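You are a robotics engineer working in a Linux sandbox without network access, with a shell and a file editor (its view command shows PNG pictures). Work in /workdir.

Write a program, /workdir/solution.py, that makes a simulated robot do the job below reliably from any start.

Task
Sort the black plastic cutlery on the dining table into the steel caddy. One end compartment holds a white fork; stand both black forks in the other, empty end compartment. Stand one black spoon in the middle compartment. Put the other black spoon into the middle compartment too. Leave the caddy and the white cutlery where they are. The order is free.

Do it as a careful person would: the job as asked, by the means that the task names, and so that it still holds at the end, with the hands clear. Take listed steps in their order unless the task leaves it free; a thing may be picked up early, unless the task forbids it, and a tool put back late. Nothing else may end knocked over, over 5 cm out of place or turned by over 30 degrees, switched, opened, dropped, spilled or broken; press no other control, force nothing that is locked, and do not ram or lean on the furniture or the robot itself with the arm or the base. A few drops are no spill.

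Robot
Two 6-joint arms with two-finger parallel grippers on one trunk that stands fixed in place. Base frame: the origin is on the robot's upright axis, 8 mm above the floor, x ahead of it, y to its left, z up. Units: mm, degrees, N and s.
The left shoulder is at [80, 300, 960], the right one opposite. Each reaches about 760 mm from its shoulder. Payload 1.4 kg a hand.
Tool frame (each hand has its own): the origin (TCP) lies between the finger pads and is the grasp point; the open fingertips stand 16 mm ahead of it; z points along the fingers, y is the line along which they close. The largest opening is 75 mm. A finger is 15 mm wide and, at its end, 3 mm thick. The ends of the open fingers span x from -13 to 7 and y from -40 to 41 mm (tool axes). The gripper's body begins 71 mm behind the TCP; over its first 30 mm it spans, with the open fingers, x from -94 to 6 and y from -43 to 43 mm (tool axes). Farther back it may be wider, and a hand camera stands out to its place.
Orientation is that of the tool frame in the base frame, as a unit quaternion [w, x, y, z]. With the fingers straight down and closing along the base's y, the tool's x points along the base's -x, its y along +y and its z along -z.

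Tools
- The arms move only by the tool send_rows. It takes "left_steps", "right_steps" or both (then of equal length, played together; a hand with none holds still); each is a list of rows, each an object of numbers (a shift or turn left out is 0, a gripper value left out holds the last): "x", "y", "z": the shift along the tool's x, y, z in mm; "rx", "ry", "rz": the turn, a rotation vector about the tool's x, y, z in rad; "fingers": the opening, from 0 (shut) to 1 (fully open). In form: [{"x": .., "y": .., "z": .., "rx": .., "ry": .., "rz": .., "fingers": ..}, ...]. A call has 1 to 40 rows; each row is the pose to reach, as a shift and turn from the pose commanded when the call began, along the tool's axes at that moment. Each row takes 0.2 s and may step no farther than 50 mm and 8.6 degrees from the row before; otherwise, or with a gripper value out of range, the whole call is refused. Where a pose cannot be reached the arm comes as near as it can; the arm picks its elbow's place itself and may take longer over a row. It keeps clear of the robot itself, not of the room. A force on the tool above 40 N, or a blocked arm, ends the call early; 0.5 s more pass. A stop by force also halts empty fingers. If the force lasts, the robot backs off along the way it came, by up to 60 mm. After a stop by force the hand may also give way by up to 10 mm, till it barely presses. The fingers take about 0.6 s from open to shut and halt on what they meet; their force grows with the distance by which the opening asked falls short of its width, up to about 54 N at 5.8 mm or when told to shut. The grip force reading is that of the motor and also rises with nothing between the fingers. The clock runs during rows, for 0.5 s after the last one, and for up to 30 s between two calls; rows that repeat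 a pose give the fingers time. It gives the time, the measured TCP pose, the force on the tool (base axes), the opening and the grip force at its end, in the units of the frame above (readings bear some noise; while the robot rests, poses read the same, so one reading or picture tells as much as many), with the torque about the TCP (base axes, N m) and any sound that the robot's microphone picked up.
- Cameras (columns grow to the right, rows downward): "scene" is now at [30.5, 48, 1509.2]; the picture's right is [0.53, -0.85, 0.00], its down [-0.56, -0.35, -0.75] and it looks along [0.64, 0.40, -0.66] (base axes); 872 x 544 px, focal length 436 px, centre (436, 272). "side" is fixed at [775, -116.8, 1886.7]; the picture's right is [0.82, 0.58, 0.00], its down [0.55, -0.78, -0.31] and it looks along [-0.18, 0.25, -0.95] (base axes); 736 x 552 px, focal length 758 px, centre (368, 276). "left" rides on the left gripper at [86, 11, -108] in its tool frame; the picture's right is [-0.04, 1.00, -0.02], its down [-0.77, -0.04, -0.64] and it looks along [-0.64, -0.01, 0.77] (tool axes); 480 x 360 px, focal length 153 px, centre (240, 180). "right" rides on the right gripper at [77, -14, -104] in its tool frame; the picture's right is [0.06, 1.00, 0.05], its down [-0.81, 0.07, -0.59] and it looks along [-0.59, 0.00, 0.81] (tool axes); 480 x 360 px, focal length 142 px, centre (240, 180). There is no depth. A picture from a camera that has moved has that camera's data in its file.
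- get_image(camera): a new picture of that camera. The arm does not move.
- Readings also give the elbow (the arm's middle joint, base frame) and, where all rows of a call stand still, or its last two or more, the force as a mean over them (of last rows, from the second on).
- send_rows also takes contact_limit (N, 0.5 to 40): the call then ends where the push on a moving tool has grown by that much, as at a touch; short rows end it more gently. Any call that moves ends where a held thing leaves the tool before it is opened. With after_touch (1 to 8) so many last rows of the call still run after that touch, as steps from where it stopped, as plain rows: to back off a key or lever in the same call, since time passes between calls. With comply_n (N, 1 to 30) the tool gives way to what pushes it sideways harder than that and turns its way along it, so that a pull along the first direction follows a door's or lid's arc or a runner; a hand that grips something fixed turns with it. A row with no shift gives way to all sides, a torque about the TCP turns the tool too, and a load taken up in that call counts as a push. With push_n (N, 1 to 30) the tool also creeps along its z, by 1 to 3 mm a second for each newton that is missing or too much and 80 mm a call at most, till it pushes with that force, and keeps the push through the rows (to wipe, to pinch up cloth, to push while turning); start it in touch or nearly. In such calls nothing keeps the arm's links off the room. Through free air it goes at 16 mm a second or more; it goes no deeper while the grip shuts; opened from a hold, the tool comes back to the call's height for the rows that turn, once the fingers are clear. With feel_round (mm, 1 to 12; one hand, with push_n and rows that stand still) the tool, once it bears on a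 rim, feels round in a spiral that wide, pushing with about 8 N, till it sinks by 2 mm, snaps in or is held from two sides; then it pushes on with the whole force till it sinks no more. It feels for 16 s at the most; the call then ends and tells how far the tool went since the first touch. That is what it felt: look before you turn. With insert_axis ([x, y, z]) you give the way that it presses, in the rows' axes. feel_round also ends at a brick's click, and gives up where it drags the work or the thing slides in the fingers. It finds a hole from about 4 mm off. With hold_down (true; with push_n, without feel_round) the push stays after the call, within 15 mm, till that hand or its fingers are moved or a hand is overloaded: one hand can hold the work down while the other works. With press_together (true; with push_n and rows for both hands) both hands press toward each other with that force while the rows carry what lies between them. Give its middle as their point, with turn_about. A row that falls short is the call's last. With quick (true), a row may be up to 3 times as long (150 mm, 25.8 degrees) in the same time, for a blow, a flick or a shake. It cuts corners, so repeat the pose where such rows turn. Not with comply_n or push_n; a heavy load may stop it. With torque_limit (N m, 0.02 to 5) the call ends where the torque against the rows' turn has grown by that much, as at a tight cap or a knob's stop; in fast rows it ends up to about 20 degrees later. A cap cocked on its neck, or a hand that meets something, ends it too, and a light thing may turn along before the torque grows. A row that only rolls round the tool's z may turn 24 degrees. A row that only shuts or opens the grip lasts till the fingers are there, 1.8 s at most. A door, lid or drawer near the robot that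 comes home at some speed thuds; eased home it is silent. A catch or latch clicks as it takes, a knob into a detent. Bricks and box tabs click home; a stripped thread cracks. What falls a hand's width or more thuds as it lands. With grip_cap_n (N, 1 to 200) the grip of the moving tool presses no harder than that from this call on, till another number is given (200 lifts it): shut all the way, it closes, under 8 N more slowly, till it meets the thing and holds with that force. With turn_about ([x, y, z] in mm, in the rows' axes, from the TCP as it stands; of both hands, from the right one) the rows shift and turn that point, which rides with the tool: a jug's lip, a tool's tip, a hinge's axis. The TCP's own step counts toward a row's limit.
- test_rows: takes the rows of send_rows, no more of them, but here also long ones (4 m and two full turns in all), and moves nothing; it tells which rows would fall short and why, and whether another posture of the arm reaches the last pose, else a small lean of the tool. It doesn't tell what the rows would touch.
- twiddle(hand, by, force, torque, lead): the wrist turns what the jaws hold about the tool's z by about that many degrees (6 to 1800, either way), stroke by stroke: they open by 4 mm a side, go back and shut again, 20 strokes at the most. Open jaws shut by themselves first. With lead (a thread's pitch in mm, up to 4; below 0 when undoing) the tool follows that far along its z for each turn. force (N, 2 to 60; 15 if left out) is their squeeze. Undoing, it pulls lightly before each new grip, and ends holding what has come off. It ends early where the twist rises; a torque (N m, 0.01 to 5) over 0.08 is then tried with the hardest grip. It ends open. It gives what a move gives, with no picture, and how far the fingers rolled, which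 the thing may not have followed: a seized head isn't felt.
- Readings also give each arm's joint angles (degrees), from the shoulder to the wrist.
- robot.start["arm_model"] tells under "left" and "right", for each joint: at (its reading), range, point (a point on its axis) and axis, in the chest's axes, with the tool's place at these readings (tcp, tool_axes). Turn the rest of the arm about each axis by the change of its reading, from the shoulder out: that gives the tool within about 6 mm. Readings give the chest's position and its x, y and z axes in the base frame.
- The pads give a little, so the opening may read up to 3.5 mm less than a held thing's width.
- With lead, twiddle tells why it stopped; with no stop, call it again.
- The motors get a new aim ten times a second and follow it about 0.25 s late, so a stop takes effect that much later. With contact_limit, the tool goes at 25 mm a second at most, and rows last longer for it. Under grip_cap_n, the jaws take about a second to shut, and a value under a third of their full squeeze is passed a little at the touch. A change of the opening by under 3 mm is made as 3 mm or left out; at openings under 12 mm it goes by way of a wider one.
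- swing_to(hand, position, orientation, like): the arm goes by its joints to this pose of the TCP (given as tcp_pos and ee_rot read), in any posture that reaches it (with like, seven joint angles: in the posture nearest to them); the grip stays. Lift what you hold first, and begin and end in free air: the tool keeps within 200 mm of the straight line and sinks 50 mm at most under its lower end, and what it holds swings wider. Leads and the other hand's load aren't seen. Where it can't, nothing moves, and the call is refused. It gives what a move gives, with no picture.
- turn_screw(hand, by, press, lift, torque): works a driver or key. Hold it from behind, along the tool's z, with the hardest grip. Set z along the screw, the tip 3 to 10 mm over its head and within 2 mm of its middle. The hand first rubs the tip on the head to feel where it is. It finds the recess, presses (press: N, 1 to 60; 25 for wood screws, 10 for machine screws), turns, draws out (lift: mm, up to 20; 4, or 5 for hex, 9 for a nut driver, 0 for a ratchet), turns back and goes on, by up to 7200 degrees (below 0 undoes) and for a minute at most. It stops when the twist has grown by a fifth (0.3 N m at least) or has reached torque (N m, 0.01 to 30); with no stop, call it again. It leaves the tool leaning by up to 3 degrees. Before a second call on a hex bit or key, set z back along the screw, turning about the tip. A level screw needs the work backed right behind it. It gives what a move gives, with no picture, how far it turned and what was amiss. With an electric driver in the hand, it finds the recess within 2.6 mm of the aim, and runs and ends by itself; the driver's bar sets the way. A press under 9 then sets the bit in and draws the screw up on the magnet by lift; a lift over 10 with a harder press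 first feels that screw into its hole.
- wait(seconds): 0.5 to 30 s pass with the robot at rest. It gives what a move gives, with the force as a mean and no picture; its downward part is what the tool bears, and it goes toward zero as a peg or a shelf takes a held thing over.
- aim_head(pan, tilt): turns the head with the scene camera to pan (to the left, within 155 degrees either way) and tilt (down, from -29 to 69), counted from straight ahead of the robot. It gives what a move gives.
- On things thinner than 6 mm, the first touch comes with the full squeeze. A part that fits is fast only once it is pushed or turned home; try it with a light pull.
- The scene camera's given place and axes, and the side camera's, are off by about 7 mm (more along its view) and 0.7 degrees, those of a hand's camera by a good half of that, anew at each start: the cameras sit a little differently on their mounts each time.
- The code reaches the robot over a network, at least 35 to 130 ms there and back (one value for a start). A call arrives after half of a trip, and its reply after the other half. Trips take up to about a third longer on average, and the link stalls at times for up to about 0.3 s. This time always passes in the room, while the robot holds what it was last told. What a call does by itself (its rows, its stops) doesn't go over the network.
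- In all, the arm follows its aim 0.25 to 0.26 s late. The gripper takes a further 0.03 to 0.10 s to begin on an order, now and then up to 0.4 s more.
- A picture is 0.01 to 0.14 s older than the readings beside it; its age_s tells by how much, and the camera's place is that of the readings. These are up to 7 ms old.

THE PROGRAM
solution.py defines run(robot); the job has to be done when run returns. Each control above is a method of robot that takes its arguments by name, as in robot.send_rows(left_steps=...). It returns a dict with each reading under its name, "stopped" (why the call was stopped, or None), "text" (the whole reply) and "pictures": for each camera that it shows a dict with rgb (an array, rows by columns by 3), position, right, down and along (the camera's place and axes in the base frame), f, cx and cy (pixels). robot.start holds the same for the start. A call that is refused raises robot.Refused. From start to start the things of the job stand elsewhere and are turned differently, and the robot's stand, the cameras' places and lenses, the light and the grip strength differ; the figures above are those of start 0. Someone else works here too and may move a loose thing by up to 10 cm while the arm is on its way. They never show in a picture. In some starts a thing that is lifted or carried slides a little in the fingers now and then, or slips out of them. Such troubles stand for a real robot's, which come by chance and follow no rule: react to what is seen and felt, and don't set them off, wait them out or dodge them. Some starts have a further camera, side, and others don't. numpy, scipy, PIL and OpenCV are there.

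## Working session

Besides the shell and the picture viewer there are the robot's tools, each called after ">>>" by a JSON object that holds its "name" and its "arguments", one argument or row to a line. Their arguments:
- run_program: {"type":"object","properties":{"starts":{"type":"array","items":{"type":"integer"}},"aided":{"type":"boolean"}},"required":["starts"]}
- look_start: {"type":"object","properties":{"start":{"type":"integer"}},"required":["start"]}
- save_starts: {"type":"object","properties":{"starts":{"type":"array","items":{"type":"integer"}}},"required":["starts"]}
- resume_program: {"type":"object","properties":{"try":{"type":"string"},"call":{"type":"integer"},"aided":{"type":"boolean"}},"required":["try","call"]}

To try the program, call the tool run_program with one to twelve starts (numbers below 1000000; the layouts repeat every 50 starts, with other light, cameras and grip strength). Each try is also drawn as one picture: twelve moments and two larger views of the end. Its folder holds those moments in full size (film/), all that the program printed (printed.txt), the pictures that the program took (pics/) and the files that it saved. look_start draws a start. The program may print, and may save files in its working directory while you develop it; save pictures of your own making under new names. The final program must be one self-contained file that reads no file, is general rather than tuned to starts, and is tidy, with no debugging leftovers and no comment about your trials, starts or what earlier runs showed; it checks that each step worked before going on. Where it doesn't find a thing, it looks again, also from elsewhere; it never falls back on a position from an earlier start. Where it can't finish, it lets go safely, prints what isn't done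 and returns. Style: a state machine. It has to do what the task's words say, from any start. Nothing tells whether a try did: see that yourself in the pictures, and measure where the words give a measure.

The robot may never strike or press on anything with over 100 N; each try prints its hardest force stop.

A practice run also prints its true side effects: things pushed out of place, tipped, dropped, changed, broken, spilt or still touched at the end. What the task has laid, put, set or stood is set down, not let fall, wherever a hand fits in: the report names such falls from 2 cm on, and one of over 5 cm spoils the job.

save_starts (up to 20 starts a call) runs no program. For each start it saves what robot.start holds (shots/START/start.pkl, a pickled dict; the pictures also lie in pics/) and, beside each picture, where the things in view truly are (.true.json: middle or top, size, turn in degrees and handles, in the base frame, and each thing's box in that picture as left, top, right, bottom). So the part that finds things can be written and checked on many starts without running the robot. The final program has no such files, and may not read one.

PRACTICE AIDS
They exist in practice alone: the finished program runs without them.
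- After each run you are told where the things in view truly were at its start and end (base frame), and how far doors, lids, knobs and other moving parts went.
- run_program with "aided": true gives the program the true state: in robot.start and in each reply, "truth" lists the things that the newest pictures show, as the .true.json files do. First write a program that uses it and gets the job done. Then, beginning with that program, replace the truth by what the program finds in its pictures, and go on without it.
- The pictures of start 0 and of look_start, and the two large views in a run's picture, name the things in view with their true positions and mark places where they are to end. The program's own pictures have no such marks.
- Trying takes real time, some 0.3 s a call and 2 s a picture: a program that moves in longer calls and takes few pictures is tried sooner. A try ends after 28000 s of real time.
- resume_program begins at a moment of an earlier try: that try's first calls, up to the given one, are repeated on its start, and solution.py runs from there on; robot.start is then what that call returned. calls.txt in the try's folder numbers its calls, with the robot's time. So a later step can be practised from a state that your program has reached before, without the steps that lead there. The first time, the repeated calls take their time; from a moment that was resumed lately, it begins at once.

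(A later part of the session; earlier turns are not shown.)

```bash
cd /workdir && cat parts/30_vision.py parts/40_belief.py
```

```text
# ---------------------------------------------------------------- pictures

class View:
    """One picture; `given` is the camera's pose as it was read, `pose` the best estimate."""

    def __init__(self, name, picture):
        self.name, self.rgb, self.f = name, picture["rgb"].astype(np.float32), picture["f"]
        self.centre = np.array([picture["cx"], picture["cy"]]) - 0.5
        self.gray = cv2.GaussianBlur(self.rgb.mean(2), (0, 0), 0.7)
        self.light = np.log(self.gray + 0.15 * np.percentile(self.gray, 90) + 1.0).astype(np.float32)
        u, _, vt = np.linalg.svd(np.c_[picture["right"], picture["down"], picture["along"]])
        self.given = shift(*picture["position"])
        self.given[:3, :3] = u @ vt
        self.pose = self.given

    def depth(self, points):
        return (points - self.pose[:3, 3]) @ self.pose[:3, 2]

    def project(self, points, pose=None):
        pose = self.pose if pose is None else pose
        local = (points - pose[:3, 3]) @ pose[:3, :3]
        return self.centre + self.f * local[..., :2] / np.maximum(local[..., 2:], 5.0)

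    def normals(self, outline, pose):
        """Directions out of an outline, in the picture."""
        pixels, along, out = (self.project(apply(pose, outline.points + step))
                              for step in (0, outline.along, outline.out))
        normals = unit(along - pixels)[:, ::-1] * [1, -1]
        return normals * np.sign(np.sum(normals * (out - pixels), -1))[:, None]

    def on_plane(self, pixels, z):
        rays = np.c_[(pixels - self.centre) / self.f, np.ones(len(pixels))] @ self.pose[:3, :3].T
        return self.pose[:3, 3] + rays * (z - self.pose[2, 3]) / np.minimum(rays[:, 2:], -0.05)

    def sample(self, pixels, image, outside=np.nan):
        pixels = pixels.astype(np.float32)
        return cv2.remap(image, pixels[..., 0], pixels[..., 1], cv2.INTER_LINEAR,
                         borderMode=cv2.BORDER_CONSTANT, borderValue=(outside,) * 3)

    def mask(self, parts, margin=3):
        """1 where the convex parts (rows of x, y, z and radius) appear, else 0."""
        mask = np.zeros(self.gray.shape, np.float32)
        angle = np.radians(np.arange(0, 360, 45))
        for part in parts:
            part = part[self.depth(part[:, :3]) > 20]
            if len(part):
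                radius = margin + self.f * part[:, 3] / self.depth(part[:, :3])
                rims = self.project(part[:, :3])[:, None] + radius[:, None, None] * np.c_[np.cos(angle), np.sin(angle)]
                cv2.fillConvexPoly(mask, cv2.convexHull(np.round(rims).astype(np.int32).reshape(-1, 2)), 1.0)
        return mask

    def contrast(self, pixels, normals):
        """How much lighter it is just outside these border points than just inside."""
        inner, outer = (self.sample(pixels + step * normals, self.light) for step in (-1.5, 2.0))
        return np.nan_to_num(outer - inner)

    def edges(self, pixels, normals, reach):
        """Offset and strength of the nearby edge along each normal; a black one counts more than a shadow's."""
        steps = np.arange(-reach - 2, reach + 2.1, 0.5)
        lines = pixels[:, None] + steps[:, None] * normals[:, None]
        ratio, rise = (np.nan_to_num(profile[:, 3:] - profile[:, :-3])
                       for profile in (self.sample(lines, self.light), self.sample(lines, self.gray)))
        steps, rows = (steps[3:] + steps[:-3]) / 2, np.arange(len(pixels))
        chosen = np.argmax(ratio * np.exp(-0.5 * (steps / reach) ** 2), 1)
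        best = np.argmax(rise * (np.abs(steps - steps[chosen, None] - 0.25) < 1), 1).clip(1, len(steps) - 2)
        before, peak, after = (rise[rows, best + k] for k in (-1, 0, 1))
        fine = np.clip(0.5 * (before - after) / np.minimum(before - 2 * peak + after, -1e-6), -0.5, 0.5)
        return steps[best] + 0.5 * fine, ratio[rows, chosen]


class TopView:
    """A picture redrawn as the table seen from above."""
    STEP, SIZE = 2.0, 600

    def __init__(self, view, middle, z, hidden):
        self.corner = np.asarray(middle[:2]) - self.STEP * self.SIZE / 2
        x, y = np.meshgrid(*(self.corner[k] + self.STEP * np.arange(self.SIZE) for k in (0, 1)))
        self.points = np.stack([x, y, np.full_like(x, z)], -1)
        pixels = view.project(self.points)
        steep = unit(view.pose[:3, 3] - self.points)[..., 2] > 0.4
        self.seen = (view.sample(pixels, hidden, 1.0) < 0.5) & steep & (view.depth(self.points) > 20)
        self.gray = view.sample(pixels, view.rgb, 0.0).mean(2)
        nearest = ndimage.distance_transform_edt(~self.seen, return_distances=False, return_indices=True)
        ground = cv2.medianBlur(np.round(self.gray[tuple(nearest)]).astype(np.uint8), 45).astype(np.float32)
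        self.dark = self.seen * (ground - self.gray) / (ground + 5.0)
        around = ground[self.seen & (norm(self.points[..., :2] - middle[:2]) < 300)]
        self.lightness = ground / (np.percentile(around, 75) + 1.0 if around.size else np.inf)

    def lookup(self, image, points):
        cells = (points[..., :2] - self.corner) / self.STEP
        return ndimage.map_coordinates(image, [cells[..., 1], cells[..., 0]], order=1, mode="nearest")

    def distance(self, region):
        """Signed distance to a region."""
        return self.STEP * (ndimage.distance_transform_edt(~region) - ndimage.distance_transform_edt(region))

    def free_space(self, known):
        """Distances to the table's edge, to the border of its bare part and to clutter other than known things."""
        smooth = ndimage.gaussian_gradient_magnitude(np.log(self.gray + 10.0), 1.5) < 0.03
        labels, _ = ndimage.label(ndimage.binary_opening(self.seen & (smooth | known) & (self.lightness > 0.6),
                                                         iterations=5))
        bare = labels == 1 + np.argmax(np.bincount(labels.ravel(), minlength=2)[1:])
        table = np.zeros(bare.shape, np.uint8)
        if bare.any():
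            cv2.fillConvexPoly(table, cv2.convexHull(cv2.findNonZero(bare.astype(np.uint8))), 1)
        clutter = ndimage.binary_erosion(table, iterations=8) & self.seen & ~smooth & ~known & (self.dark < 0.15)
        clutter = ndimage.binary_closing(clutter, iterations=4)
        return -self.distance(table > 0), -self.distance(bare), self.distance(clutter)


def find_caddy(view, table, hidden):
    """The black-topped box in the picture as (x, y, yaw, scale), or None."""
    best, best_score = None, 0.3
    for level in np.percentile(view.gray, 90) * np.array([0.1, 0.14, 0.2, 0.27, 0.35, 0.45]):
        black = ((view.gray < level) & (hidden == 0)).astype(np.uint8)
        black = cv2.morphologyEx(black, cv2.MORPH_OPEN, cv2.getStructuringElement(cv2.MORPH_ELLIPSE, (7, 7)))
        black = cv2.morphologyEx(black, cv2.MORPH_CLOSE, np.ones((5, 5), np.uint8))
        for blob in cv2.findContours(black, cv2.RETR_LIST, cv2.CHAIN_APPROX_SIMPLE)[0]:
            scale = 1.0
            for _ in range(3):
                flat = view.on_plane(blob[:, 0], table + scale * (Caddy.HEIGHT - 2))[:, :2].astype(np.float32)
                middle, sides, yaw = cv2.minAreaRect(flat)
                scale = np.clip(sum(sides) / (2 * Caddy.HALF.sum()), 0.7, 1.4)
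            if not (0.7 < scale < 1.4 and 1.5 * min(sides) < max(sides) < 2.8 * min(sides)):
                continue
            yaw += 90.0 * (sides[0] < sides[1])
            pose = shift(*middle, table) @ spin("z", yaw)
            rim = Outline.of_ring(Caddy.ring(Caddy.HEIGHT - 2))
            rings = scale * np.array([rim.points - 10 * rim.out, rim.points + 9 * rim.out])
            inner, outer = view.sample(view.project(apply(pose, rings)), view.gray)
            fill = cv2.contourArea(flat) / (sides[0] * sides[1])
            score = fill * np.nan_to_num((outer - inner) / (outer + 15.0)).mean()
            if score > best_score:
                best, best_score = (*middle, yaw, scale), score
    return best


def find_bars(top, scale):
    """Poses of thin dark bars on the light table, the clearest first."""
    dark = np.clip(top.dark, 0, 0.5) * (top.lightness > 0.4)
    grid = np.stack(np.meshgrid(*[np.arange(-40, 41) * top.STEP / scale] * 2), -1)
    yaws = np.arange(0, 180, 5.0)
    scores = []
    for yaw in yaws:
        x, y = np.abs(np.moveaxis(grid @ spin("z", yaw)[:2, :2], -1, 0))
        bar, beside = (x < 70) & (y < 5), (x < 70) & (y > 11) & (y < 18)
        scores.append(cv2.filter2D(dark, -1, (bar / bar.sum() - beside / beside.sum()).astype(np.float32)))
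    scores = np.array(scores)
    peaks = np.argwhere((scores > 0.12) & (scores == ndimage.maximum_filter(scores, (5, 15, 15), mode="wrap")))
    peaks = sorted(peaks, key=lambda peak: -scores[tuple(peak)])[:30]
    return [shift(*top.points[row, column, :2]) @ spin("z", yaws[k]) for k, row, column in peaks]


def find_pieces(top, scale):
    """The black pieces that lie on the table, each as (kind, (x, y, yaw), score), the clearest first."""
    x, y = np.meshgrid(np.arange(-136, 137, 2.0), np.arange(-32, 33, 1.0))
    window = np.stack([x, y, 0 * x], -1) * scale
    inner = (slice(10, -10), slice(22, -22))
    patterns = {kind: cv2.GaussianBlur(kind.silhouette(x, y).astype(np.float32), (0, 0), 0.8, sigmaY=1.6)[inner]
                for kind in (FORK, SPOON)}
    matches = []
    for bar in find_bars(top, scale):
        trials = []
        for pose in bar @ spin("z", np.add.outer([0, 180], np.arange(-6, 7, 2)).ravel()):
            crop = np.maximum(top.lookup(top.dark, apply(pose, window)), 0)
            for kind, pattern in patterns.items():
                likeness = cv2.matchTemplate(crop, pattern, cv2.TM_CCOEFF_NORMED)
                _, score, _, (column, row) = cv2.minMaxLoc(likeness)
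                trials.append((score, kind, pose @ shift(2 * (column - 22) * scale, (row - 10) * scale)))
        matches.append(max(trials, key=lambda trial: trial[0]))
    pieces, spines = [], []
    for score, kind, pose in sorted(matches, key=lambda match: -match[0]):
        spine = apply(pose, kind.spine[:, :3] * scale)
        repeated = any(np.mean(segment_distance(spine, other[0], other[-1]) < 9) > 0.4 for other in spines)
        if score > 0.65 and not repeated:
            spines.append(spine)
            pieces.append((kind, (*pose[:2, 3], bearing(pose[:, 0])), score))
    return pieces


# ---------------------------------------------------------------- estimation

class Belief:
    """One Gaussian estimate of everything that is uncertain, kept in named blocks.

    A model is a function without arguments that predicts a measurement from the belief.
    """

    def __init__(self):
        self.mean, self.covariance, self.blocks = np.zeros(0), np.zeros((0, 0)), {}
        self.random = np.random.default_rng(0)

    def __getitem__(self, name):
        return self.mean[self.blocks[name]]

    def reset(self, name, mean, spread):
        if name not in self.blocks:
            self.blocks[name] = len(self.mean) + np.arange(len(spread))
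            self.mean, self.covariance = (np.pad(a, (0, len(spread))) for a in (self.mean, self.covariance))
        block = self.blocks[name]
        self.mean[block] = mean
        self.covariance[block] = self.covariance[:, block] = 0.0
        self.loosen(name, spread)

    def add(self, name, step):
        self.mean[self.blocks[name]] += step

    def loosen(self, name, spread):
        self.covariance[self.blocks[name], self.blocks[name]] += np.square(spread)

    def fade(self, name, share, spread):
        """Keep only a share of what is known about a block whose mean is zero in the long run."""
        block = self.blocks[name]
        self.mean[block] *= share
        self.covariance[block] *= share
        self.covariance[:, block] *= share
        self.loosen(name, np.sqrt(1 - share ** 2) * np.asarray(spread))

    def predict(self, model, mean):
        kept, self.mean = self.mean, mean
        value, self.mean = model(), kept
        return value

    def slopes(self, model, mean):
        value = self.predict(model, mean)
        return np.stack([(self.predict(model, mean + step) - value) / 1e-4 for step in 1e-4 * np.eye(len(mean))], -1)

    def weigh(self, slopes, error, noise):
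        """The mean and covariance after a measurement, and how surprising it is."""
        weight = np.linalg.inv(slopes @ self.covariance @ slopes.T + noise)
        gain = self.covariance @ slopes.T @ weight
        step, rest = gain @ error, np.eye(len(self.mean)) - gain @ slopes
        covariance = rest @ self.covariance @ rest.T + gain @ noise @ gain.T
        return self.mean + step, covariance, step @ slopes.T @ weight @ error

    def measure(self, model, value, spread):
        """Take in one number, unless it contradicts the belief."""
        mean, covariance, surprise = self.weigh(self.slopes(model, self.mean)[None], [value - model()],
                                                np.array([[spread ** 2]]))
        if surprise < 16:
            self.mean, self.covariance = mean, covariance
        return surprise < 16

    def search(self, view, pixels, normals, slopes):
        """The plausible mean that gives an outline the best contrast."""
        values, vectors = np.linalg.eigh(self.covariance)
        root = vectors * np.sqrt(np.maximum(values, 0))
        ways = root @ np.linalg.svd(slopes.reshape(-1, len(root)) @ root, full_matrices=False)[2][:6].T
        best = np.zeros((1, 6))
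        for count, spread in ((8000, 1.4), (3000, 0.4), (2000, 0.15), (1000, 0.05)):
            trials = np.vstack([best, self.random.choice(best, count) + self.random.normal(0, spread, (count, 6))])
            moved = pixels + np.moveaxis(slopes @ ways @ trials.T, -1, 0)
            score = 80 * view.contrast(moved, normals).clip(-0.1, 0.7).mean(1) - 0.5 * np.sum(trials ** 2, 1)
            best = trials[np.argsort(-score)[:25]]
        return self.mean + ways @ best[0]

    def fit(self, view, model, normals):
        """Take in an outline, whose pixels the model gives; returns the share of it that was found, or 0."""
        mean = self.search(view, model(), normals, self.slopes(model, self.mean))
        slopes = np.einsum("ni,nid->nd", normals, self.slopes(model, mean))
        shared = 0.3 ** 2 * normals @ normals.T + 0.4 ** 2  # errors that all edges of a picture have in common
        for reach in (4, 3, 2, 2):
            offsets, strengths = view.edges(self.predict(model, mean), normals, reach)
            trust = np.clip(strengths / 0.2, 1e-3, 1) ** 2 / (1 + (offsets / (0.4 * reach)) ** 2) ** 2
            mean, covariance, surprise = self.weigh(slopes, offsets + slopes @ (mean - self.mean),
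                                                    shared + np.diag(0.8 ** 2 / trust))
        share = np.mean((strengths > 0.1) & (np.abs(offsets) < 1.4))
        self.last = (len(normals), share, surprise, offsets, strengths, self.predict(model, mean))  # DEV
        if share < 0.6 or surprise > 30:
            return 0.0
        self.mean, self.covariance = mean, covariance
        return share
```

```bash
cd /workdir && cat parts/50_arm.py parts/60_world.py
```

```text
# ---------------------------------------------------------------- arms

class Setback(Exception):
    """A step did not work out."""


class Arm(Kinematics):
    """Moves one arm. Its `reading` is the tool's pose by the motors, `tool()` the true pose."""
    PLAY = [1.2, 1.2, 1.2, 0.25, 0.25, 0.25]  # the error that changes with the posture
    ROW_KEYS = ("x", "y", "z", "rx", "ry", "rz")

    def __init__(self, robot, name, belief):
        super().__init__(robot.start["arm_model"][name], np.array(robot.start["chest position"]))
        self.robot, self.name, self.belief = robot, name, belief
        for block, spread in (("joints", [1.5] * 6), ("base", [3, 3, 3, 0.4, 0.4, 0.4]), ("play", self.PLAY),
                              ("mount", [2.5, 2.5, 5, 0.3, 0.3, 0.3])):
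            belief.reset((name, block), 0.0, spread)
        self.read(robot.start)
        self.command = self.reading
        self.camera = between(self.reading, View(name, robot.start["pictures"][name]).given)

    def read(self, reply):
        self.reading = shift(*reply[f"{self.name}_tcp_pos"])
        self.reading[:3, :3] = Rotation.from_quat(np.roll(reply[f"{self.name}_ee_rot"], -1)).as_matrix()
        self.angles = self.joints(reply[f"{self.name}_joint angles"])
        self.rest = between(self.forward(self.angles), self.reading)
        self.opening = reply[f"{self.name}_width"]

    def base(self):
        return shift(*self.root) @ from_six(self.belief[self.name, "base"]) @ shift(*-self.root)

    def tool_at(self, angles):
        return self.base() @ self.forward(angles + self.belief[self.name, "joints"])

    def angles_for(self, poses):
        return self.inverse(between(self.base(), poses)) - self.belief[self.name, "joints"]

    def tool(self):
        return self.tool_at(self.angles) @ self.rest @ from_six(self.belief[self.name, "play"])

    def hand_parts(self, opening):
        """The gripper with its camera, in the tool frame."""
        x, y, z = self.camera[:3, 3]
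        bracket = resample([(-15, 0, -120, 14), (x, y, z, 22)], 25.0)
        return [*Gripper.parts(opening), np.vstack([bracket, (x, y - 9, z, 22), (x, y + 9, z, 22)])]

    def parts(self):
        """The whole arm as it stands, with the hand's camera last."""
        joints = [np.r_[frame[:3, 3], radius] for frame, radius in zip(self.chain(self.angles), (60, 65, 50, 45))]
        links = [np.array(pair) for pair in zip(joints, joints[1:])]
        return links + [place(self.tool(), part) for part in self.hand_parts(self.opening)]

    def send(self, poses, opening=None, **options):
        """Command one pose after the other, in the motors' terms."""
        for first in range(0, len(poses), 40):
            rows, before = [], self.reading
            for pose in poses[first:first + 40]:
                step = to_six(between(self.command, pose))
                rows.append(dict(zip(self.ROW_KEYS, np.r_[step[:3], np.radians(step[3:])].tolist())))
                if opening is not None:
                    rows[-1]["fingers"] = float(min(opening / Gripper.OPENING, 1.0))
            reply = self.robot.send_rows(**{f"{self.name}_steps": rows}, **options)
            self.read(reply)
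            self.command = pose
            self.belief.fade((self.name, "play"), np.exp(-steps_apart(before, self.reading, 300, 60)), self.PLAY)
            if reply["stopped"] or steps_apart(self.command, self.reading, 50, 10) > 1:
                self.command = self.reading
                raise Setback(reply["stopped"] or f"the {self.name} arm did not arrive")

    def follow(self, path, opening=None):
        """Move along a dense list of joint angles."""
        poses = self.forward(path)
        run = np.cumsum([0.0] + [steps_apart(a, b, 32, 7) for a, b in zip(poses, poses[1:])])
        at = np.linspace(0, run[-1], int(run[-1]) + 2)[1:]
        self.send(self.forward(np.stack([np.interp(at, run, joint) for joint in path.T], -1)), opening)

    def glide(self, command, speed):
        step = to_six(between(self.command, command))
        count = int(max(norm(step[:3]) / (0.2 * speed), norm(step[3:]) / 5)) + 1
        self.send([self.command @ from_six(step * row / count) for row in range(1, count + 1)])

    def move(self, goal, speed=100.0):
        """Move the true tool straight to the goal, allowing for how it now trails its command."""
        self.glide(self.reading @ between(self.tool(), goal) @ between(self.reading, self.command), speed)

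    def settle(self, goal, tolerance):
        """Correct the command until the tool rests at the goal despite friction; the height matters less."""
        self.move(goal)
        for _ in range(4):
            level = shift(z=np.clip(self.tool()[2, 3] - goal[2, 3], -7, 7)) @ goal
            if steps_apart(self.tool(), level, tolerance, 1.2) < 1 or self.held_up():
                break
            self.move(level)

    def held_up(self):
        """Whether the tool stays farther above its command than friction accounts for."""
        return self.reading[2, 3] - self.command[2, 3] > 8 + 3 * self.give(self.angles)

    def ease(self):
        """Stop pressing on what is under the tool."""
        self.glide(shift(z=6) @ self.reading, 100.0)

    def set_opening(self, opening):
        self.send([self.command] * 2, opening)

    def pinch(self):
        """Shut gently, so that a light piece does not shoot away, and only then firmly."""
        for force in (7.0, 30.0):
            self.send([self.command] * 2, 0.0, grip_cap_n=force)


# ---------------------------------------------------------------- the world

@dataclass(frozen=True)
class Piece:
    kind: Cutlery
    number: int


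@dataclass
class Grip:
    """A way to hold a piece; `pose` is the tool's in the piece's frame."""
    arm: Arm
    piece: Piece
    pose: np.ndarray
    width: float


class World:
    """What is known about the table and the things on it, and how pictures add to that."""
    PLATFORM = (-70, -405, 0), (155, 405, 893)

    def __init__(self, robot):
        self.robot, self.belief = robot, Belief()
        self.belief.reset("table", [765.0, 1.0], [45.0, 0.07])  # any dining table's height; the things' scale
        self.belief.reset(("scene", "mount"), 0.0, [5, 5, 8, 0.5, 0.5, 0.5])
        self.arms = {name: Arm(robot, name, self.belief) for name in ("left", "right")}
        self.lying = []
        self.standing = {FORK: [], SPOON: []}  # the two sides of each one's head, in the caddy's frame
        self.held = None
        self.top = self.inland = self.bare = self.clutter = None

    @property
    def table(self):
        return self.belief["table"][0]

    @property
    def scale(self):
        return self.belief["table"][1]

    def pose(self, thing):
        """The pose of "caddy", of "held" or of a lying piece."""
        if thing == "held":
            return self.held.arm.tool() @ self.in_hand()
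        x, y, yaw = self.belief[thing]
        return shift(x, y, self.table) @ spin("z", yaw)

    def frame(self, thing):
        return self.pose(thing) @ enlarge(self.scale)

    def in_hand(self):
        """The held piece's pose in the tool frame."""
        return Gripper.PAD @ from_six(self.belief["held"]) @ np.linalg.inv(self.held.pose @ Gripper.PAD)

    def spine(self, piece):
        return place(self.pose(piece), piece.kind.spine * self.scale)

    def missing(self, kind):
        """How many of the two pieces of a kind are neither in the caddy nor seen on the table."""
        return 2 - len(self.standing[kind]) - sum(piece.kind is kind for piece in self.lying)

    def take(self, grip):
        self.lying.remove(grip.piece)
        self.held = grip
        self.belief.reset("held", 0.0, [3, 0.7, 2, 4, 3, 3])

    def stand(self):
        """Note where the held piece stands in the caddy."""
        kind = self.held.piece.kind
        head = kind.side(kind.head + 8) * [[1, 0.8, 0.7], [1, -0.8, 0.7]]
        self.standing[kind].append(apply(between(self.frame("caddy"), self.frame("held")), head)[:, :2])

    def clearance(self, balls, but=None):
        """The least gap between each set of balls and anything that stands on or by the table."""
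        points, scale = balls[..., :3], self.scale
        local = apply(np.linalg.inv(self.frame("caddy")), points)
        flat = local[..., :2]
        prisms = [(scale * Caddy.sideways(flat), Caddy.HEIGHT),
                  (scale * box_distance(flat, (Caddy.CELL - 15, -55), (Caddy.CELL + 15, 55)), 168.0),
                  (self.top.lookup(self.clutter, points).clip(-3), 30.0)]
        prisms += [(scale * (segment_distance(flat, *head) - 8), Caddy.FLOOR + 1.95 * kind.end)
                   for kind, heads in self.standing.items() for head in heads]
        for spine in (self.spine(piece) for piece in self.lying if piece != but):
            prisms += [(segment_distance(points[..., :2], a[:2], b[:2]) - a[3], 12.0)
                       for a, b in (spine[[0, -1]], spine[[-3, -4]])]
        gaps = [prism_distance(sideways, scale * (local[..., 2] - height)) for sideways, height in prisms]
        return (np.min(gaps + [box_distance(points, *self.PLATFORM)], 0) - balls[..., 3]).min(-1)

    def camera(self, view):
        arm = self.arms.get(view.name)
        return (arm.tool() @ arm.camera if arm else view.given) @ from_six(self.belief[view.name, "mount"])

    def look(self, camera):
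        view = View(camera, self.robot.get_image(camera=camera)["pictures"][camera])
        view.pose = self.camera(view)
        return view

    def hidden(self, view, but=None):
        """Where in a picture the arms, the held piece and the caddy are in the way."""
        parts = [part for arm in self.arms.values() for part in arm.parts()[:-1 if arm.name == view.name else None]]
        if self.held and but != "held":
            parts.append(place(self.pose("held"), self.held.piece.kind.spine * self.scale))
        if but != "caddy":
            parts.append(place(self.frame("caddy"), Caddy.part()))
        for head in itertools.chain(*self.standing.values()):
            parts.append(place(self.frame("caddy"), np.array([(*side, z, 5) for side in head for z in (128, 160)])))
        return view.mask(parts)

    def fit(self, view, frame, outline, hidden):
        """How well the picture shows the outline near where it is expected; None if that is out of sight."""
        points = apply(frame(), outline.points)
        outline = outline[(view.sample(view.project(points)[None], hidden, 1.0)[0] == 0) & (view.depth(points) > 25)]
        if len(outline.points) < max(16, 0.25 * len(points)):
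            return None
        found = self.belief.fit(view, lambda: view.project(apply(frame(), outline.points), self.camera(view)),
                                view.normals(outline, frame()))
        view.pose = self.camera(view)
        return found

    def see(self, view, thing):
        if thing == "caddy":
            outline = Caddy.outline(between(self.frame(thing), view.pose)[:3, 3])
        else:
            outline = (self.held.piece if thing == "held" else thing).kind.outline
        return self.fit(view, lambda: self.frame(thing), outline, self.hidden(view, but=thing))

    def see_fingers(self, view):
        arm = self.arms[view.name]
        return self.fit(view, arm.tool, Gripper.outline(arm.opening), view.mask([]))

    def see_held(self, view):
        """Follow the held piece, which may have slid a little or much in the fingers."""
        for slide in ([1.5, 0.2, 1, 1, 2, 1], [6, 0.5, 4, 5, 12, 4]):
            self.belief.loosen("held", slide)
            if self.see(view, "held"):
                return True
        return False

    def locate_caddy(self, view):
        """Find the caddy where it was, or else anywhere, and then also which end holds the white fork."""
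        if "caddy" in self.belief.blocks and self.see(view, "caddy"):
            return True
        found = find_caddy(view, self.table, self.hidden(view, but="caddy"))
        if found is None:
            return False
        self.belief.reset("caddy", found[:3], [100, 100, 5])
        rim = apply(self.frame("caddy"), [[0, 0, Caddy.HEIGHT]])
        self.anchor(view, "caddy", Caddy.HEIGHT, view.project(rim)[0])
        if not self.see(view, "caddy"):
            return False
        x, y = combinations(np.arange(36, 82, 1.5), np.arange(-38, 39, 1.5))
        opening = np.c_[x, y, 0 * x + Caddy.HEIGHT]
        opening = opening[Caddy.sideways(opening) < -6]
        ends = view.sample(view.project(apply(self.frame("caddy"), [opening, opening * [-1, 1, 1]])), view.gray, 0.0)
        self.ends = np.percentile(ends, 98, axis=1)  # DEV
        if np.argmax(np.percentile(ends, 98, axis=1)) == 1:
            self.belief.add("caddy", [0, 0, 180])
        return True

    def anchor(self, view, thing, height, pixel):
        """Tie a newly found thing to the ray on which it was found."""
        for k in (0, 1):
            self.belief.measure(lambda: view.project(apply(self.frame(thing), [[0, 0, height]]),
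                                                     self.camera(view))[0, k], pixel[k], 3.0)

    def locate_pieces(self, view):
        """Add the black pieces that the picture shows on the table to the known ones."""
        top = TopView(view, self.belief["caddy"], self.table + 6, self.hidden(view))
        self.scores = []  # DEV
        for kind, pose, score in find_pieces(top, self.scale):
            unused = [piece for piece in (Piece(kind, 0), Piece(kind, 1)) if piece not in self.lying]
            known = any(norm(self.belief[piece][:2] - pose[:2]) < 15 for piece in self.lying)
            if not unused or known or min(norm(arm.root[:2] - pose[:2]) for arm in self.arms.values()) > 880:
                continue
            self.belief.reset(unused[0], pose, [100, 100, 3])
            self.anchor(view, unused[0], 6, view.project(np.r_[pose[:2], top.points[0, 0, 2]]))
            if score + (self.see(view, unused[0]) or 0) > 1.5:
                self.lying.append(unused[0])
            self.scores.append((kind, pose, score, unused[0] in self.lying, self.belief.last))  # DEV
        return top

    def map_table(self, top):
        known = np.zeros(top.seen.shape, bool)
        for ball in (ball for piece in self.lying for ball in self.spine(piece)):
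            known |= norm(top.points[..., :2] - ball[:2]) < ball[3] + 22
        self.top, (self.inland, self.bare, self.clutter) = top, top.free_space(known)
```

```bash
cd /workdir && cat parts/70_planner.py
```

```text
# ---------------------------------------------------------------- planning

def shortfall(value, wanted):
    """A cost that is 0 from the wanted value on, and 10 at zero."""
    return 10.0 * np.maximum(1.0 - value / wanted, 0.0) ** 2


class Planner:
    """Chooses poses and paths that an arm can reach and that keep clear of everything."""
    SPARE = 18.0  # how much wider than a piece the fingers open to take it
    RELEASE = 10.0  # and to let it go
    HOVER = 18.0

    def __init__(self, world):
        self.world = world
        self.failed = []  # grips that have come to nothing since the last success
        self.blocked = []  # places in the caddy's frame where the held piece would not go down

    def load(self, arm, opening=None):
        """The hand and what it holds, as balls in the tool frame."""
        world, parts = self.world, arm.hand_parts(arm.opening if opening is None else opening)
        if world.held and world.held.arm is arm:
            parts.append(place(world.in_hand(), world.held.piece.kind.spine * world.scale))
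        return np.vstack(parts)

    def strain(self, arm, poses, balls, gap, but=None):
        """The cost of each run of tool poses: it grows near joint limits and obstacles."""
        slack = arm.slack(arm.angles_for(poses)).min(-1)
        cost, reached = np.full(slack.shape, np.inf), slack > 1.0
        if reached.any():
            clearance = self.world.clearance(place(poses[reached], balls), but).min(-1)
            cost[reached] = shortfall(slack[reached], 12.0) + shortfall(clearance, gap)
        return cost

    def route(self, arm, goal):
        """Joint angles on the way to the goal's, with the shoulder raised as far as needed."""
        share, lifts = np.linspace(0, 1, 41)[:, None], np.array([0, 3, 6, 10, 15, 22, 30, 40])
        paths = arm.angles + share * (goal - arm.angles) + np.zeros((len(lifts), 1, 1))
        paths[..., 1] -= lifts[:, None] * np.sin(np.pi * share.T) ** 0.7
        paths[..., 1] = np.maximum(paths[..., 1], min(arm.angles[1], goal[1], -25.0))
        balls = place(arm.tool_at(paths), self.load(arm))
        gap = np.minimum(self.world.clearance(balls), (balls[..., 2] - balls[..., 3]).min(-1) - self.world.table)
        return paths[np.argmin(shortfall(gap, 45.0).sum(1) + 0.2 * lifts)]

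    def lifted(self, arm, pose, height):
        """A pose that high over this one, drawn back or tipped outward where the joints need it."""
        back, tip = combinations([0, 0.25, 0.5, 0.8], [0, 0.1, 0.2, 0.3])
        radial = shift(*pose[:3, 3]) @ spin("z", bearing(pose[:3, 3] - arm.root))
        poses = radial @ shift(-back * height, 0, height) @ spin("y", -tip * height) @ between(radial, pose)
        return poses[np.argmin(self.strain(arm, poses[:, None], self.load(arm), 25.0) + 2 * back + 5 * tip)]

    def lookout(self, arm, target, steepness):
        """Joint angles at which the hand's camera sees the target beside the fingers, about that steeply."""
        pitch, turn, aside, distance = combinations(np.arange(20, 101, 10), [-20, 0, 20], [-0.5, 0.5],
                                                    [260, 310, 370, 440, 520, 620, 750, 900])
        heading = bearing(target - arm.root) + turn - np.degrees(aside)
        offset = arm.camera[:3, 3] + distance[:, None] * unit(np.c_[0 * aside - 0.25, aside, 0 * aside + 1])
        poses = shift(*target) @ spin("z", heading) @ spin("y", 90 + pitch) @ shift(*-offset.T)
        cost = (3 * self.strain(arm, poses[:, None], self.load(arm), 70.0) + 0.03 * distance + 0.02 * np.abs(turn)
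                + 0.15 * np.abs(pitch - steepness) + 5 * shortfall(poses[:, 2, 3] - self.world.table - 130, 70.0))
        cost += 2 * shortfall(norm(poses[:, :3, 3] - arm.tool()[:3, 3]), 150.0)  # a new view tells more
        if self.world.held:  # stay over the table
            cost += shortfall(self.world.top.lookup(self.world.inland, (poses @ self.world.in_hand())[:, :3, 3]), 120.0)
        return arm.angles_for(poses[np.argmin(cost)])

    def grips(self, kind, x, turn, tilt, roll):
        """Tool poses in a piece's frame with the fingertips on the table, and what they cost."""
        _, half_width, height = kind.side(x) * self.world.scale
        turn, tilt, roll = combinations(turn, tilt, roll)
        poses = (shift(x * self.world.scale) @ spin("x", roll) @ spin("z", turn) @ spin("y", 180 + tilt)
                 @ np.linalg.inv(Gripper.PAD))
        poses[:, 2, 3] -= apply(poses, Gripper.tips(2 * half_width))[..., 2].min(1)
        skew = 2 * half_width * np.sin(np.radians(np.abs(roll))) / height
        return poses[skew < 0.8], 2 * half_width, (8 * skew + 0.1 * np.abs(roll))[skew < 0.8], tilt[skew < 0.8]

    def grasp_strain(self, arm, piece, poses, width):
        """The cost of going down to each of these tool poses, where only the fingertips may near the table."""
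        hand = np.vstack(arm.hand_parts(width + self.SPARE))
        upper = place(poses, hand[hand[:, 2] < -30])
        return (self.strain(arm, np.stack([poses, shift(z=self.HOVER) @ poses], -3), hand, 12.0, but=piece)
                + 5 * shortfall((upper[..., 2] - upper[..., 3]).min(-1) - self.world.table, 14.0))

    def seats(self, kind, heading, side):
        """Poses in the caddy's frame, at scale 1, of a piece that stands in a near corner of its compartment.

        They are given for the tip of the handle. Its own bend tips the piece toward the hand, against the wall;
        with more lean it would slide on the smooth floor. The cost prefers free corners, met squarely.
        """
        middle, others = Caddy.MIDDLE[kind], self.world.standing[kind]
        poses = shift(middle, 0, Caddy.FLOOR) @ spin("z", heading) @ spin("x", -3 * side) @ spin("y", -91.0)
        edges = kind.side(np.array([Caddy.DIVIDER, Caddy.HEIGHT]) - Caddy.FLOOR - kind.end - 2)
        touching = apply(poses, np.vstack([edges, edges * [1, -1, 1]]) - kind.tip)
        shifts = combinations(np.arange(-20, 21, 1.0), np.arange(-28, 29, 1.0), [0]).T
        fits = Caddy.room(touching[:, None] + shifts[:, None], middle).min(-1) > 0.5
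        corner = spin("z", heading + 135 * side)[:, :3, 0]
        poses[:, :3, 3] += shifts[np.argmax(np.where(fits, corner @ shifts.T, -np.inf), 1)]
        cost = 12 * np.sin(np.radians(2 * heading)) ** 2
        for head in others:
            cost += 5 * shortfall(norm(poses[:, :2, 3] - head.mean(0)), 40.0)
        for point in self.blocked:
            cost += 3 * shortfall(norm(poses[:, :2, 3] - point), 25.0)
        return poses, cost

    def standing(self, arm, kind, grip, width):
        """The best way down into the caddy with this grip: its cost and its tool poses."""
        world, scale = self.world, self.world.scale
        hand = np.vstack(arm.hand_parts(width + self.RELEASE))
        away = bearing((Caddy.MIDDLE[kind], 0) - between(world.frame("caddy"), shift(*arm.root))[:2, 3])
        side, turn = combinations([1, -1], np.arange(-70, 71, 10))
        seats, cost = self.seats(kind, round(away, -1) + turn, side)
        cost += 0.03 * np.abs(turn)
        depth, slants = Caddy.HEIGHT - Caddy.FLOOR, np.array([0, 7, 14])
        rise = np.array([depth + 45, depth + 12, depth - 22, depth - 55, 28, 10, 1])
        inward = 0.7 * np.outer(Caddy.MIDDLE[kind] - seats[:, 0, 3], np.interp(rise, [28, depth - 22], [0, 1]))
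        pieces = shift(inward[:, None], 0, rise) @ seats[:, None, None]
        pieces = pieces @ spin("y", -np.outer(slants, rise) / depth) @ shift(*-kind.tip)
        pieces, cost = pieces.reshape(-1, len(rise), 4, 4), np.add.outer(cost, 0.1 * slants).ravel()
        room = Caddy.room(apply(pieces, kind.outline.points), Caddy.MIDDLE[kind]).min((1, 2))
        tools = enlarge(scale) @ pieces @ enlarge(1 / scale) @ grip
        balls = place(tools[:, -1], hand) / scale
        lowest = np.where(Caddy.sideways(balls) < 5, balls[..., 2] - balls[..., 3], np.inf).min(1)
        short = np.maximum(Caddy.HEIGHT + 3 - lowest, 0)  # where the hand would meet the rim first
        tools = world.pose("caddy") @ shift(z=np.maximum(rise[-1] + short[:, None] - rise, 0)) @ tools
        cost += self.strain(arm, tools, hand, 10.0) + shortfall(room + 6, 6.0) + 0.6 * short
        return cost.min(), tools[np.argmin(cost)]

    def head_grips(self, arm, kind):
        """Grips by which a piece can be stood in the caddy."""
        poses, width, cost, tilt = self.grips(kind, kind.head, [0], [4, 10, 15, 20], [-14, -9, -4, 0, 4, 9, 14])
        for angle in np.unique(tilt):
            level = poses[tilt == angle][np.argmin(cost[tilt == angle])]
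            cost[tilt == angle] += self.standing(arm, kind, level, width)[0] + 0.1 * (20 - angle)
        return poses[np.isfinite(cost)], width, cost[np.isfinite(cost)]

    def spots(self, piece):
        """Poses in which a piece could lie on bare table within reach."""
        world = self.world
        centres = world.top.points[::13, ::13][world.bare[::13, ::13] > 25]
        centres = centres[np.min([norm((centres - arm.root)[:, :2]) for arm in world.arms.values()], 0) < 640]
        poses = (shift(*centres[:, :2].T, world.table)[:, None] @ spin("z", np.arange(0, 360, 15))).reshape(-1, 4, 4)
        spines = place(poses, piece.kind.spine * world.scale)
        gap = np.minimum((world.top.lookup(world.bare, spines) - spines[..., 3]).min(-1),
                         world.clearance(spines, but=piece))
        return poses[gap > 15], shortfall(gap[gap > 15], 60.0)

    def resting_place(self, grip):
        """The nearest good pose in which to lay down what the hand holds."""
        spots, cost = self.spots(grip.piece)
        cost += self.grasp_strain(grip.arm, grip.piece, spots @ grip.pose, grip.width)
        cost += 0.02 * norm(spots[:, :3, 3] - grip.arm.tool()[:3, 3])
        return spots[np.argmin(cost)] if np.isfinite(cost).any() else self.world.pose(grip.piece)

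    def direct(self, piece, finals):
        """Options to take a piece by its head as it lies, each as (cost, grip, None)."""
        for arm, (poses, width, cost) in finals.items():
            cost = cost + self.grasp_strain(arm, piece, self.world.pose(piece) @ poses, width)
            yield from ((c, Grip(arm, piece, pose, width), None) for c, pose in zip(cost, poses))

    def detours(self, piece, finals):
        """Options to lay a piece where it is easier to take, each as (cost, grip, new pose)."""
        spots, crowding = self.spots(piece)
        values = [np.full(len(spots), np.inf)]
        for arm, (poses, width, cost) in finals.items():
            for k in np.argsort(cost)[:8]:
                slack = arm.slack(arm.angles_for(shift(z=self.HOVER) @ spots @ poses[k]))
                away = np.abs(norm(spots[:, :2, 3] - arm.root[:2]) - 430)
                values.append(cost[k] + np.where(slack > 4, shortfall(slack, 25.0), 40 + 0.1 * away))
        values = np.min(values, 0) + crowding + 0.01 * norm(spots[:, :2, 3] - self.world.belief[piece][:2])
        for arm, x in itertools.product(self.world.arms.values(), (5.0, -30.0, piece.kind.head)):
            poses, width, cost, tilt = self.grips(piece.kind, x, [0, 180], [-45, -35, -22, -10, 0, 10, 20, 28],
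                                                  [-25, -18, -10, 0, 10, 18, 25])
            cost += 0.15 * np.abs(tilt) + 0.08 * abs(x)
            cost += self.grasp_strain(arm, piece, self.world.pose(piece) @ poses, width)
            for k in (k for k in np.argsort(cost)[:8] if np.isfinite(cost[k])):
                slack = arm.slack(arm.angles_for(shift(z=self.HOVER) @ spots @ poses[k]))
                best = np.argsort(values + np.where(slack > 2, shortfall(slack, 12.0), np.inf))[:12]
                total = cost[k] + values[best] + self.grasp_strain(arm, piece, spots[best] @ poses[k], width)
                yield from ((c, Grip(arm, piece, poses[k], width), spot) for c, spot in zip(total, spots[best]))

    def rakes(self, piece):
        """Options to draw a far piece nearer with the shut fingers behind it, each as (cost, grip, new pose)."""
        world, lies = self.world, self.world.pose(piece)
        arm = min(world.arms.values(), key=lambda arm: norm(lies[:3, 3] - arm.root))
        if norm(lies[:2, 3] - arm.root[:2]) < 600:
            return
        behind = np.sign((lies[:3, 3] - arm.root) @ lies[:3, 1])
        turn, tilt, roll = combinations(np.add.outer([0, 180], [-30, -15, 0, 15, 30]).ravel(),
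                                        [-30, -15, 0, 15, 25], behind * np.arange(0, 57, 8))
        poses = (shift(8, behind * (14 + 0.15 * np.abs(roll))) @ spin("x", roll) @ spin("z", turn)
                 @ spin("y", 180 + tilt) @ shift(4, 0, -16))
        poses[:, 2, 3] -= apply(poses, Gripper.tips(0.0))[..., 2].min(1)
        strain = (self.grasp_strain(arm, piece, lies @ poses, 0.0) + 20 * (1 + poses[:, 2, 2])
                  + 10 * np.abs(poses[:, 0, 1]))
        grip = Grip(arm, piece, poses[np.argmin(strain)], 0.0)
        aside, length = combinations([-30, -15, 0, 15, 30], [40, 70, 100, 130, 160])
        ways = -behind * length[:, None] * (lies @ spin("z", aside))[:, :2, 1]
        paths = shift(*np.multiply.outer(ways.T, [0.25, 0.5, 0.75, 1.0])) @ lies
        spines = place(paths, piece.kind.spine * world.scale)
        cost = (strain.min() + self.grasp_strain(arm, piece, paths @ grip.pose, 0.0).max(1) + 0.1 * np.abs(aside)
                + shortfall(world.clearance(spines, but=piece), 20.0).mean(1)
                + shortfall(world.top.lookup(world.inland, spines[:, -1]).min(1), 50.0) ** 2
                + 0.1 * np.abs(norm(paths[:, -1, :2, 3] - arm.root[:2]) - 520))
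        yield from ((c, grip, path[-1]) for c, path in zip(cost, paths))

    def distrust(self, grip):
        return 15.0 * sum(other.arm is grip.arm and other.piece.kind is grip.piece.kind
                          and steps_apart(other.pose, grip.pose, 20, 20) < 1 for other in self.failed)

    def choose(self, kind):
        """The cheapest next move for the pieces of one kind, as (cost, grip, new pose or None)."""
        finals = {arm: self.head_grips(arm, kind) for arm in self.world.arms.values()}
        pieces = [piece for piece in self.world.lying if piece.kind is kind]
        ideal = min(np.min(cost, initial=np.inf) for _, _, cost in finals.values())
        best = np.inf, None, None
        for least, toll, options in ((0, 0, (self.direct(piece, finals) for piece in pieces)),
                                     (ideal + 12, 12, (self.detours(piece, finals) for piece in pieces)),
                                     (ideal + 25, ideal + 25, (self.rakes(piece) for piece in pieces))):
            for cost, grip, spot in itertools.chain(*options) if best[0] > least else ():
                if cost + toll + self.distrust(grip) < best[0]:
                    best = cost + toll + self.distrust(grip), grip, spot
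        return best
```

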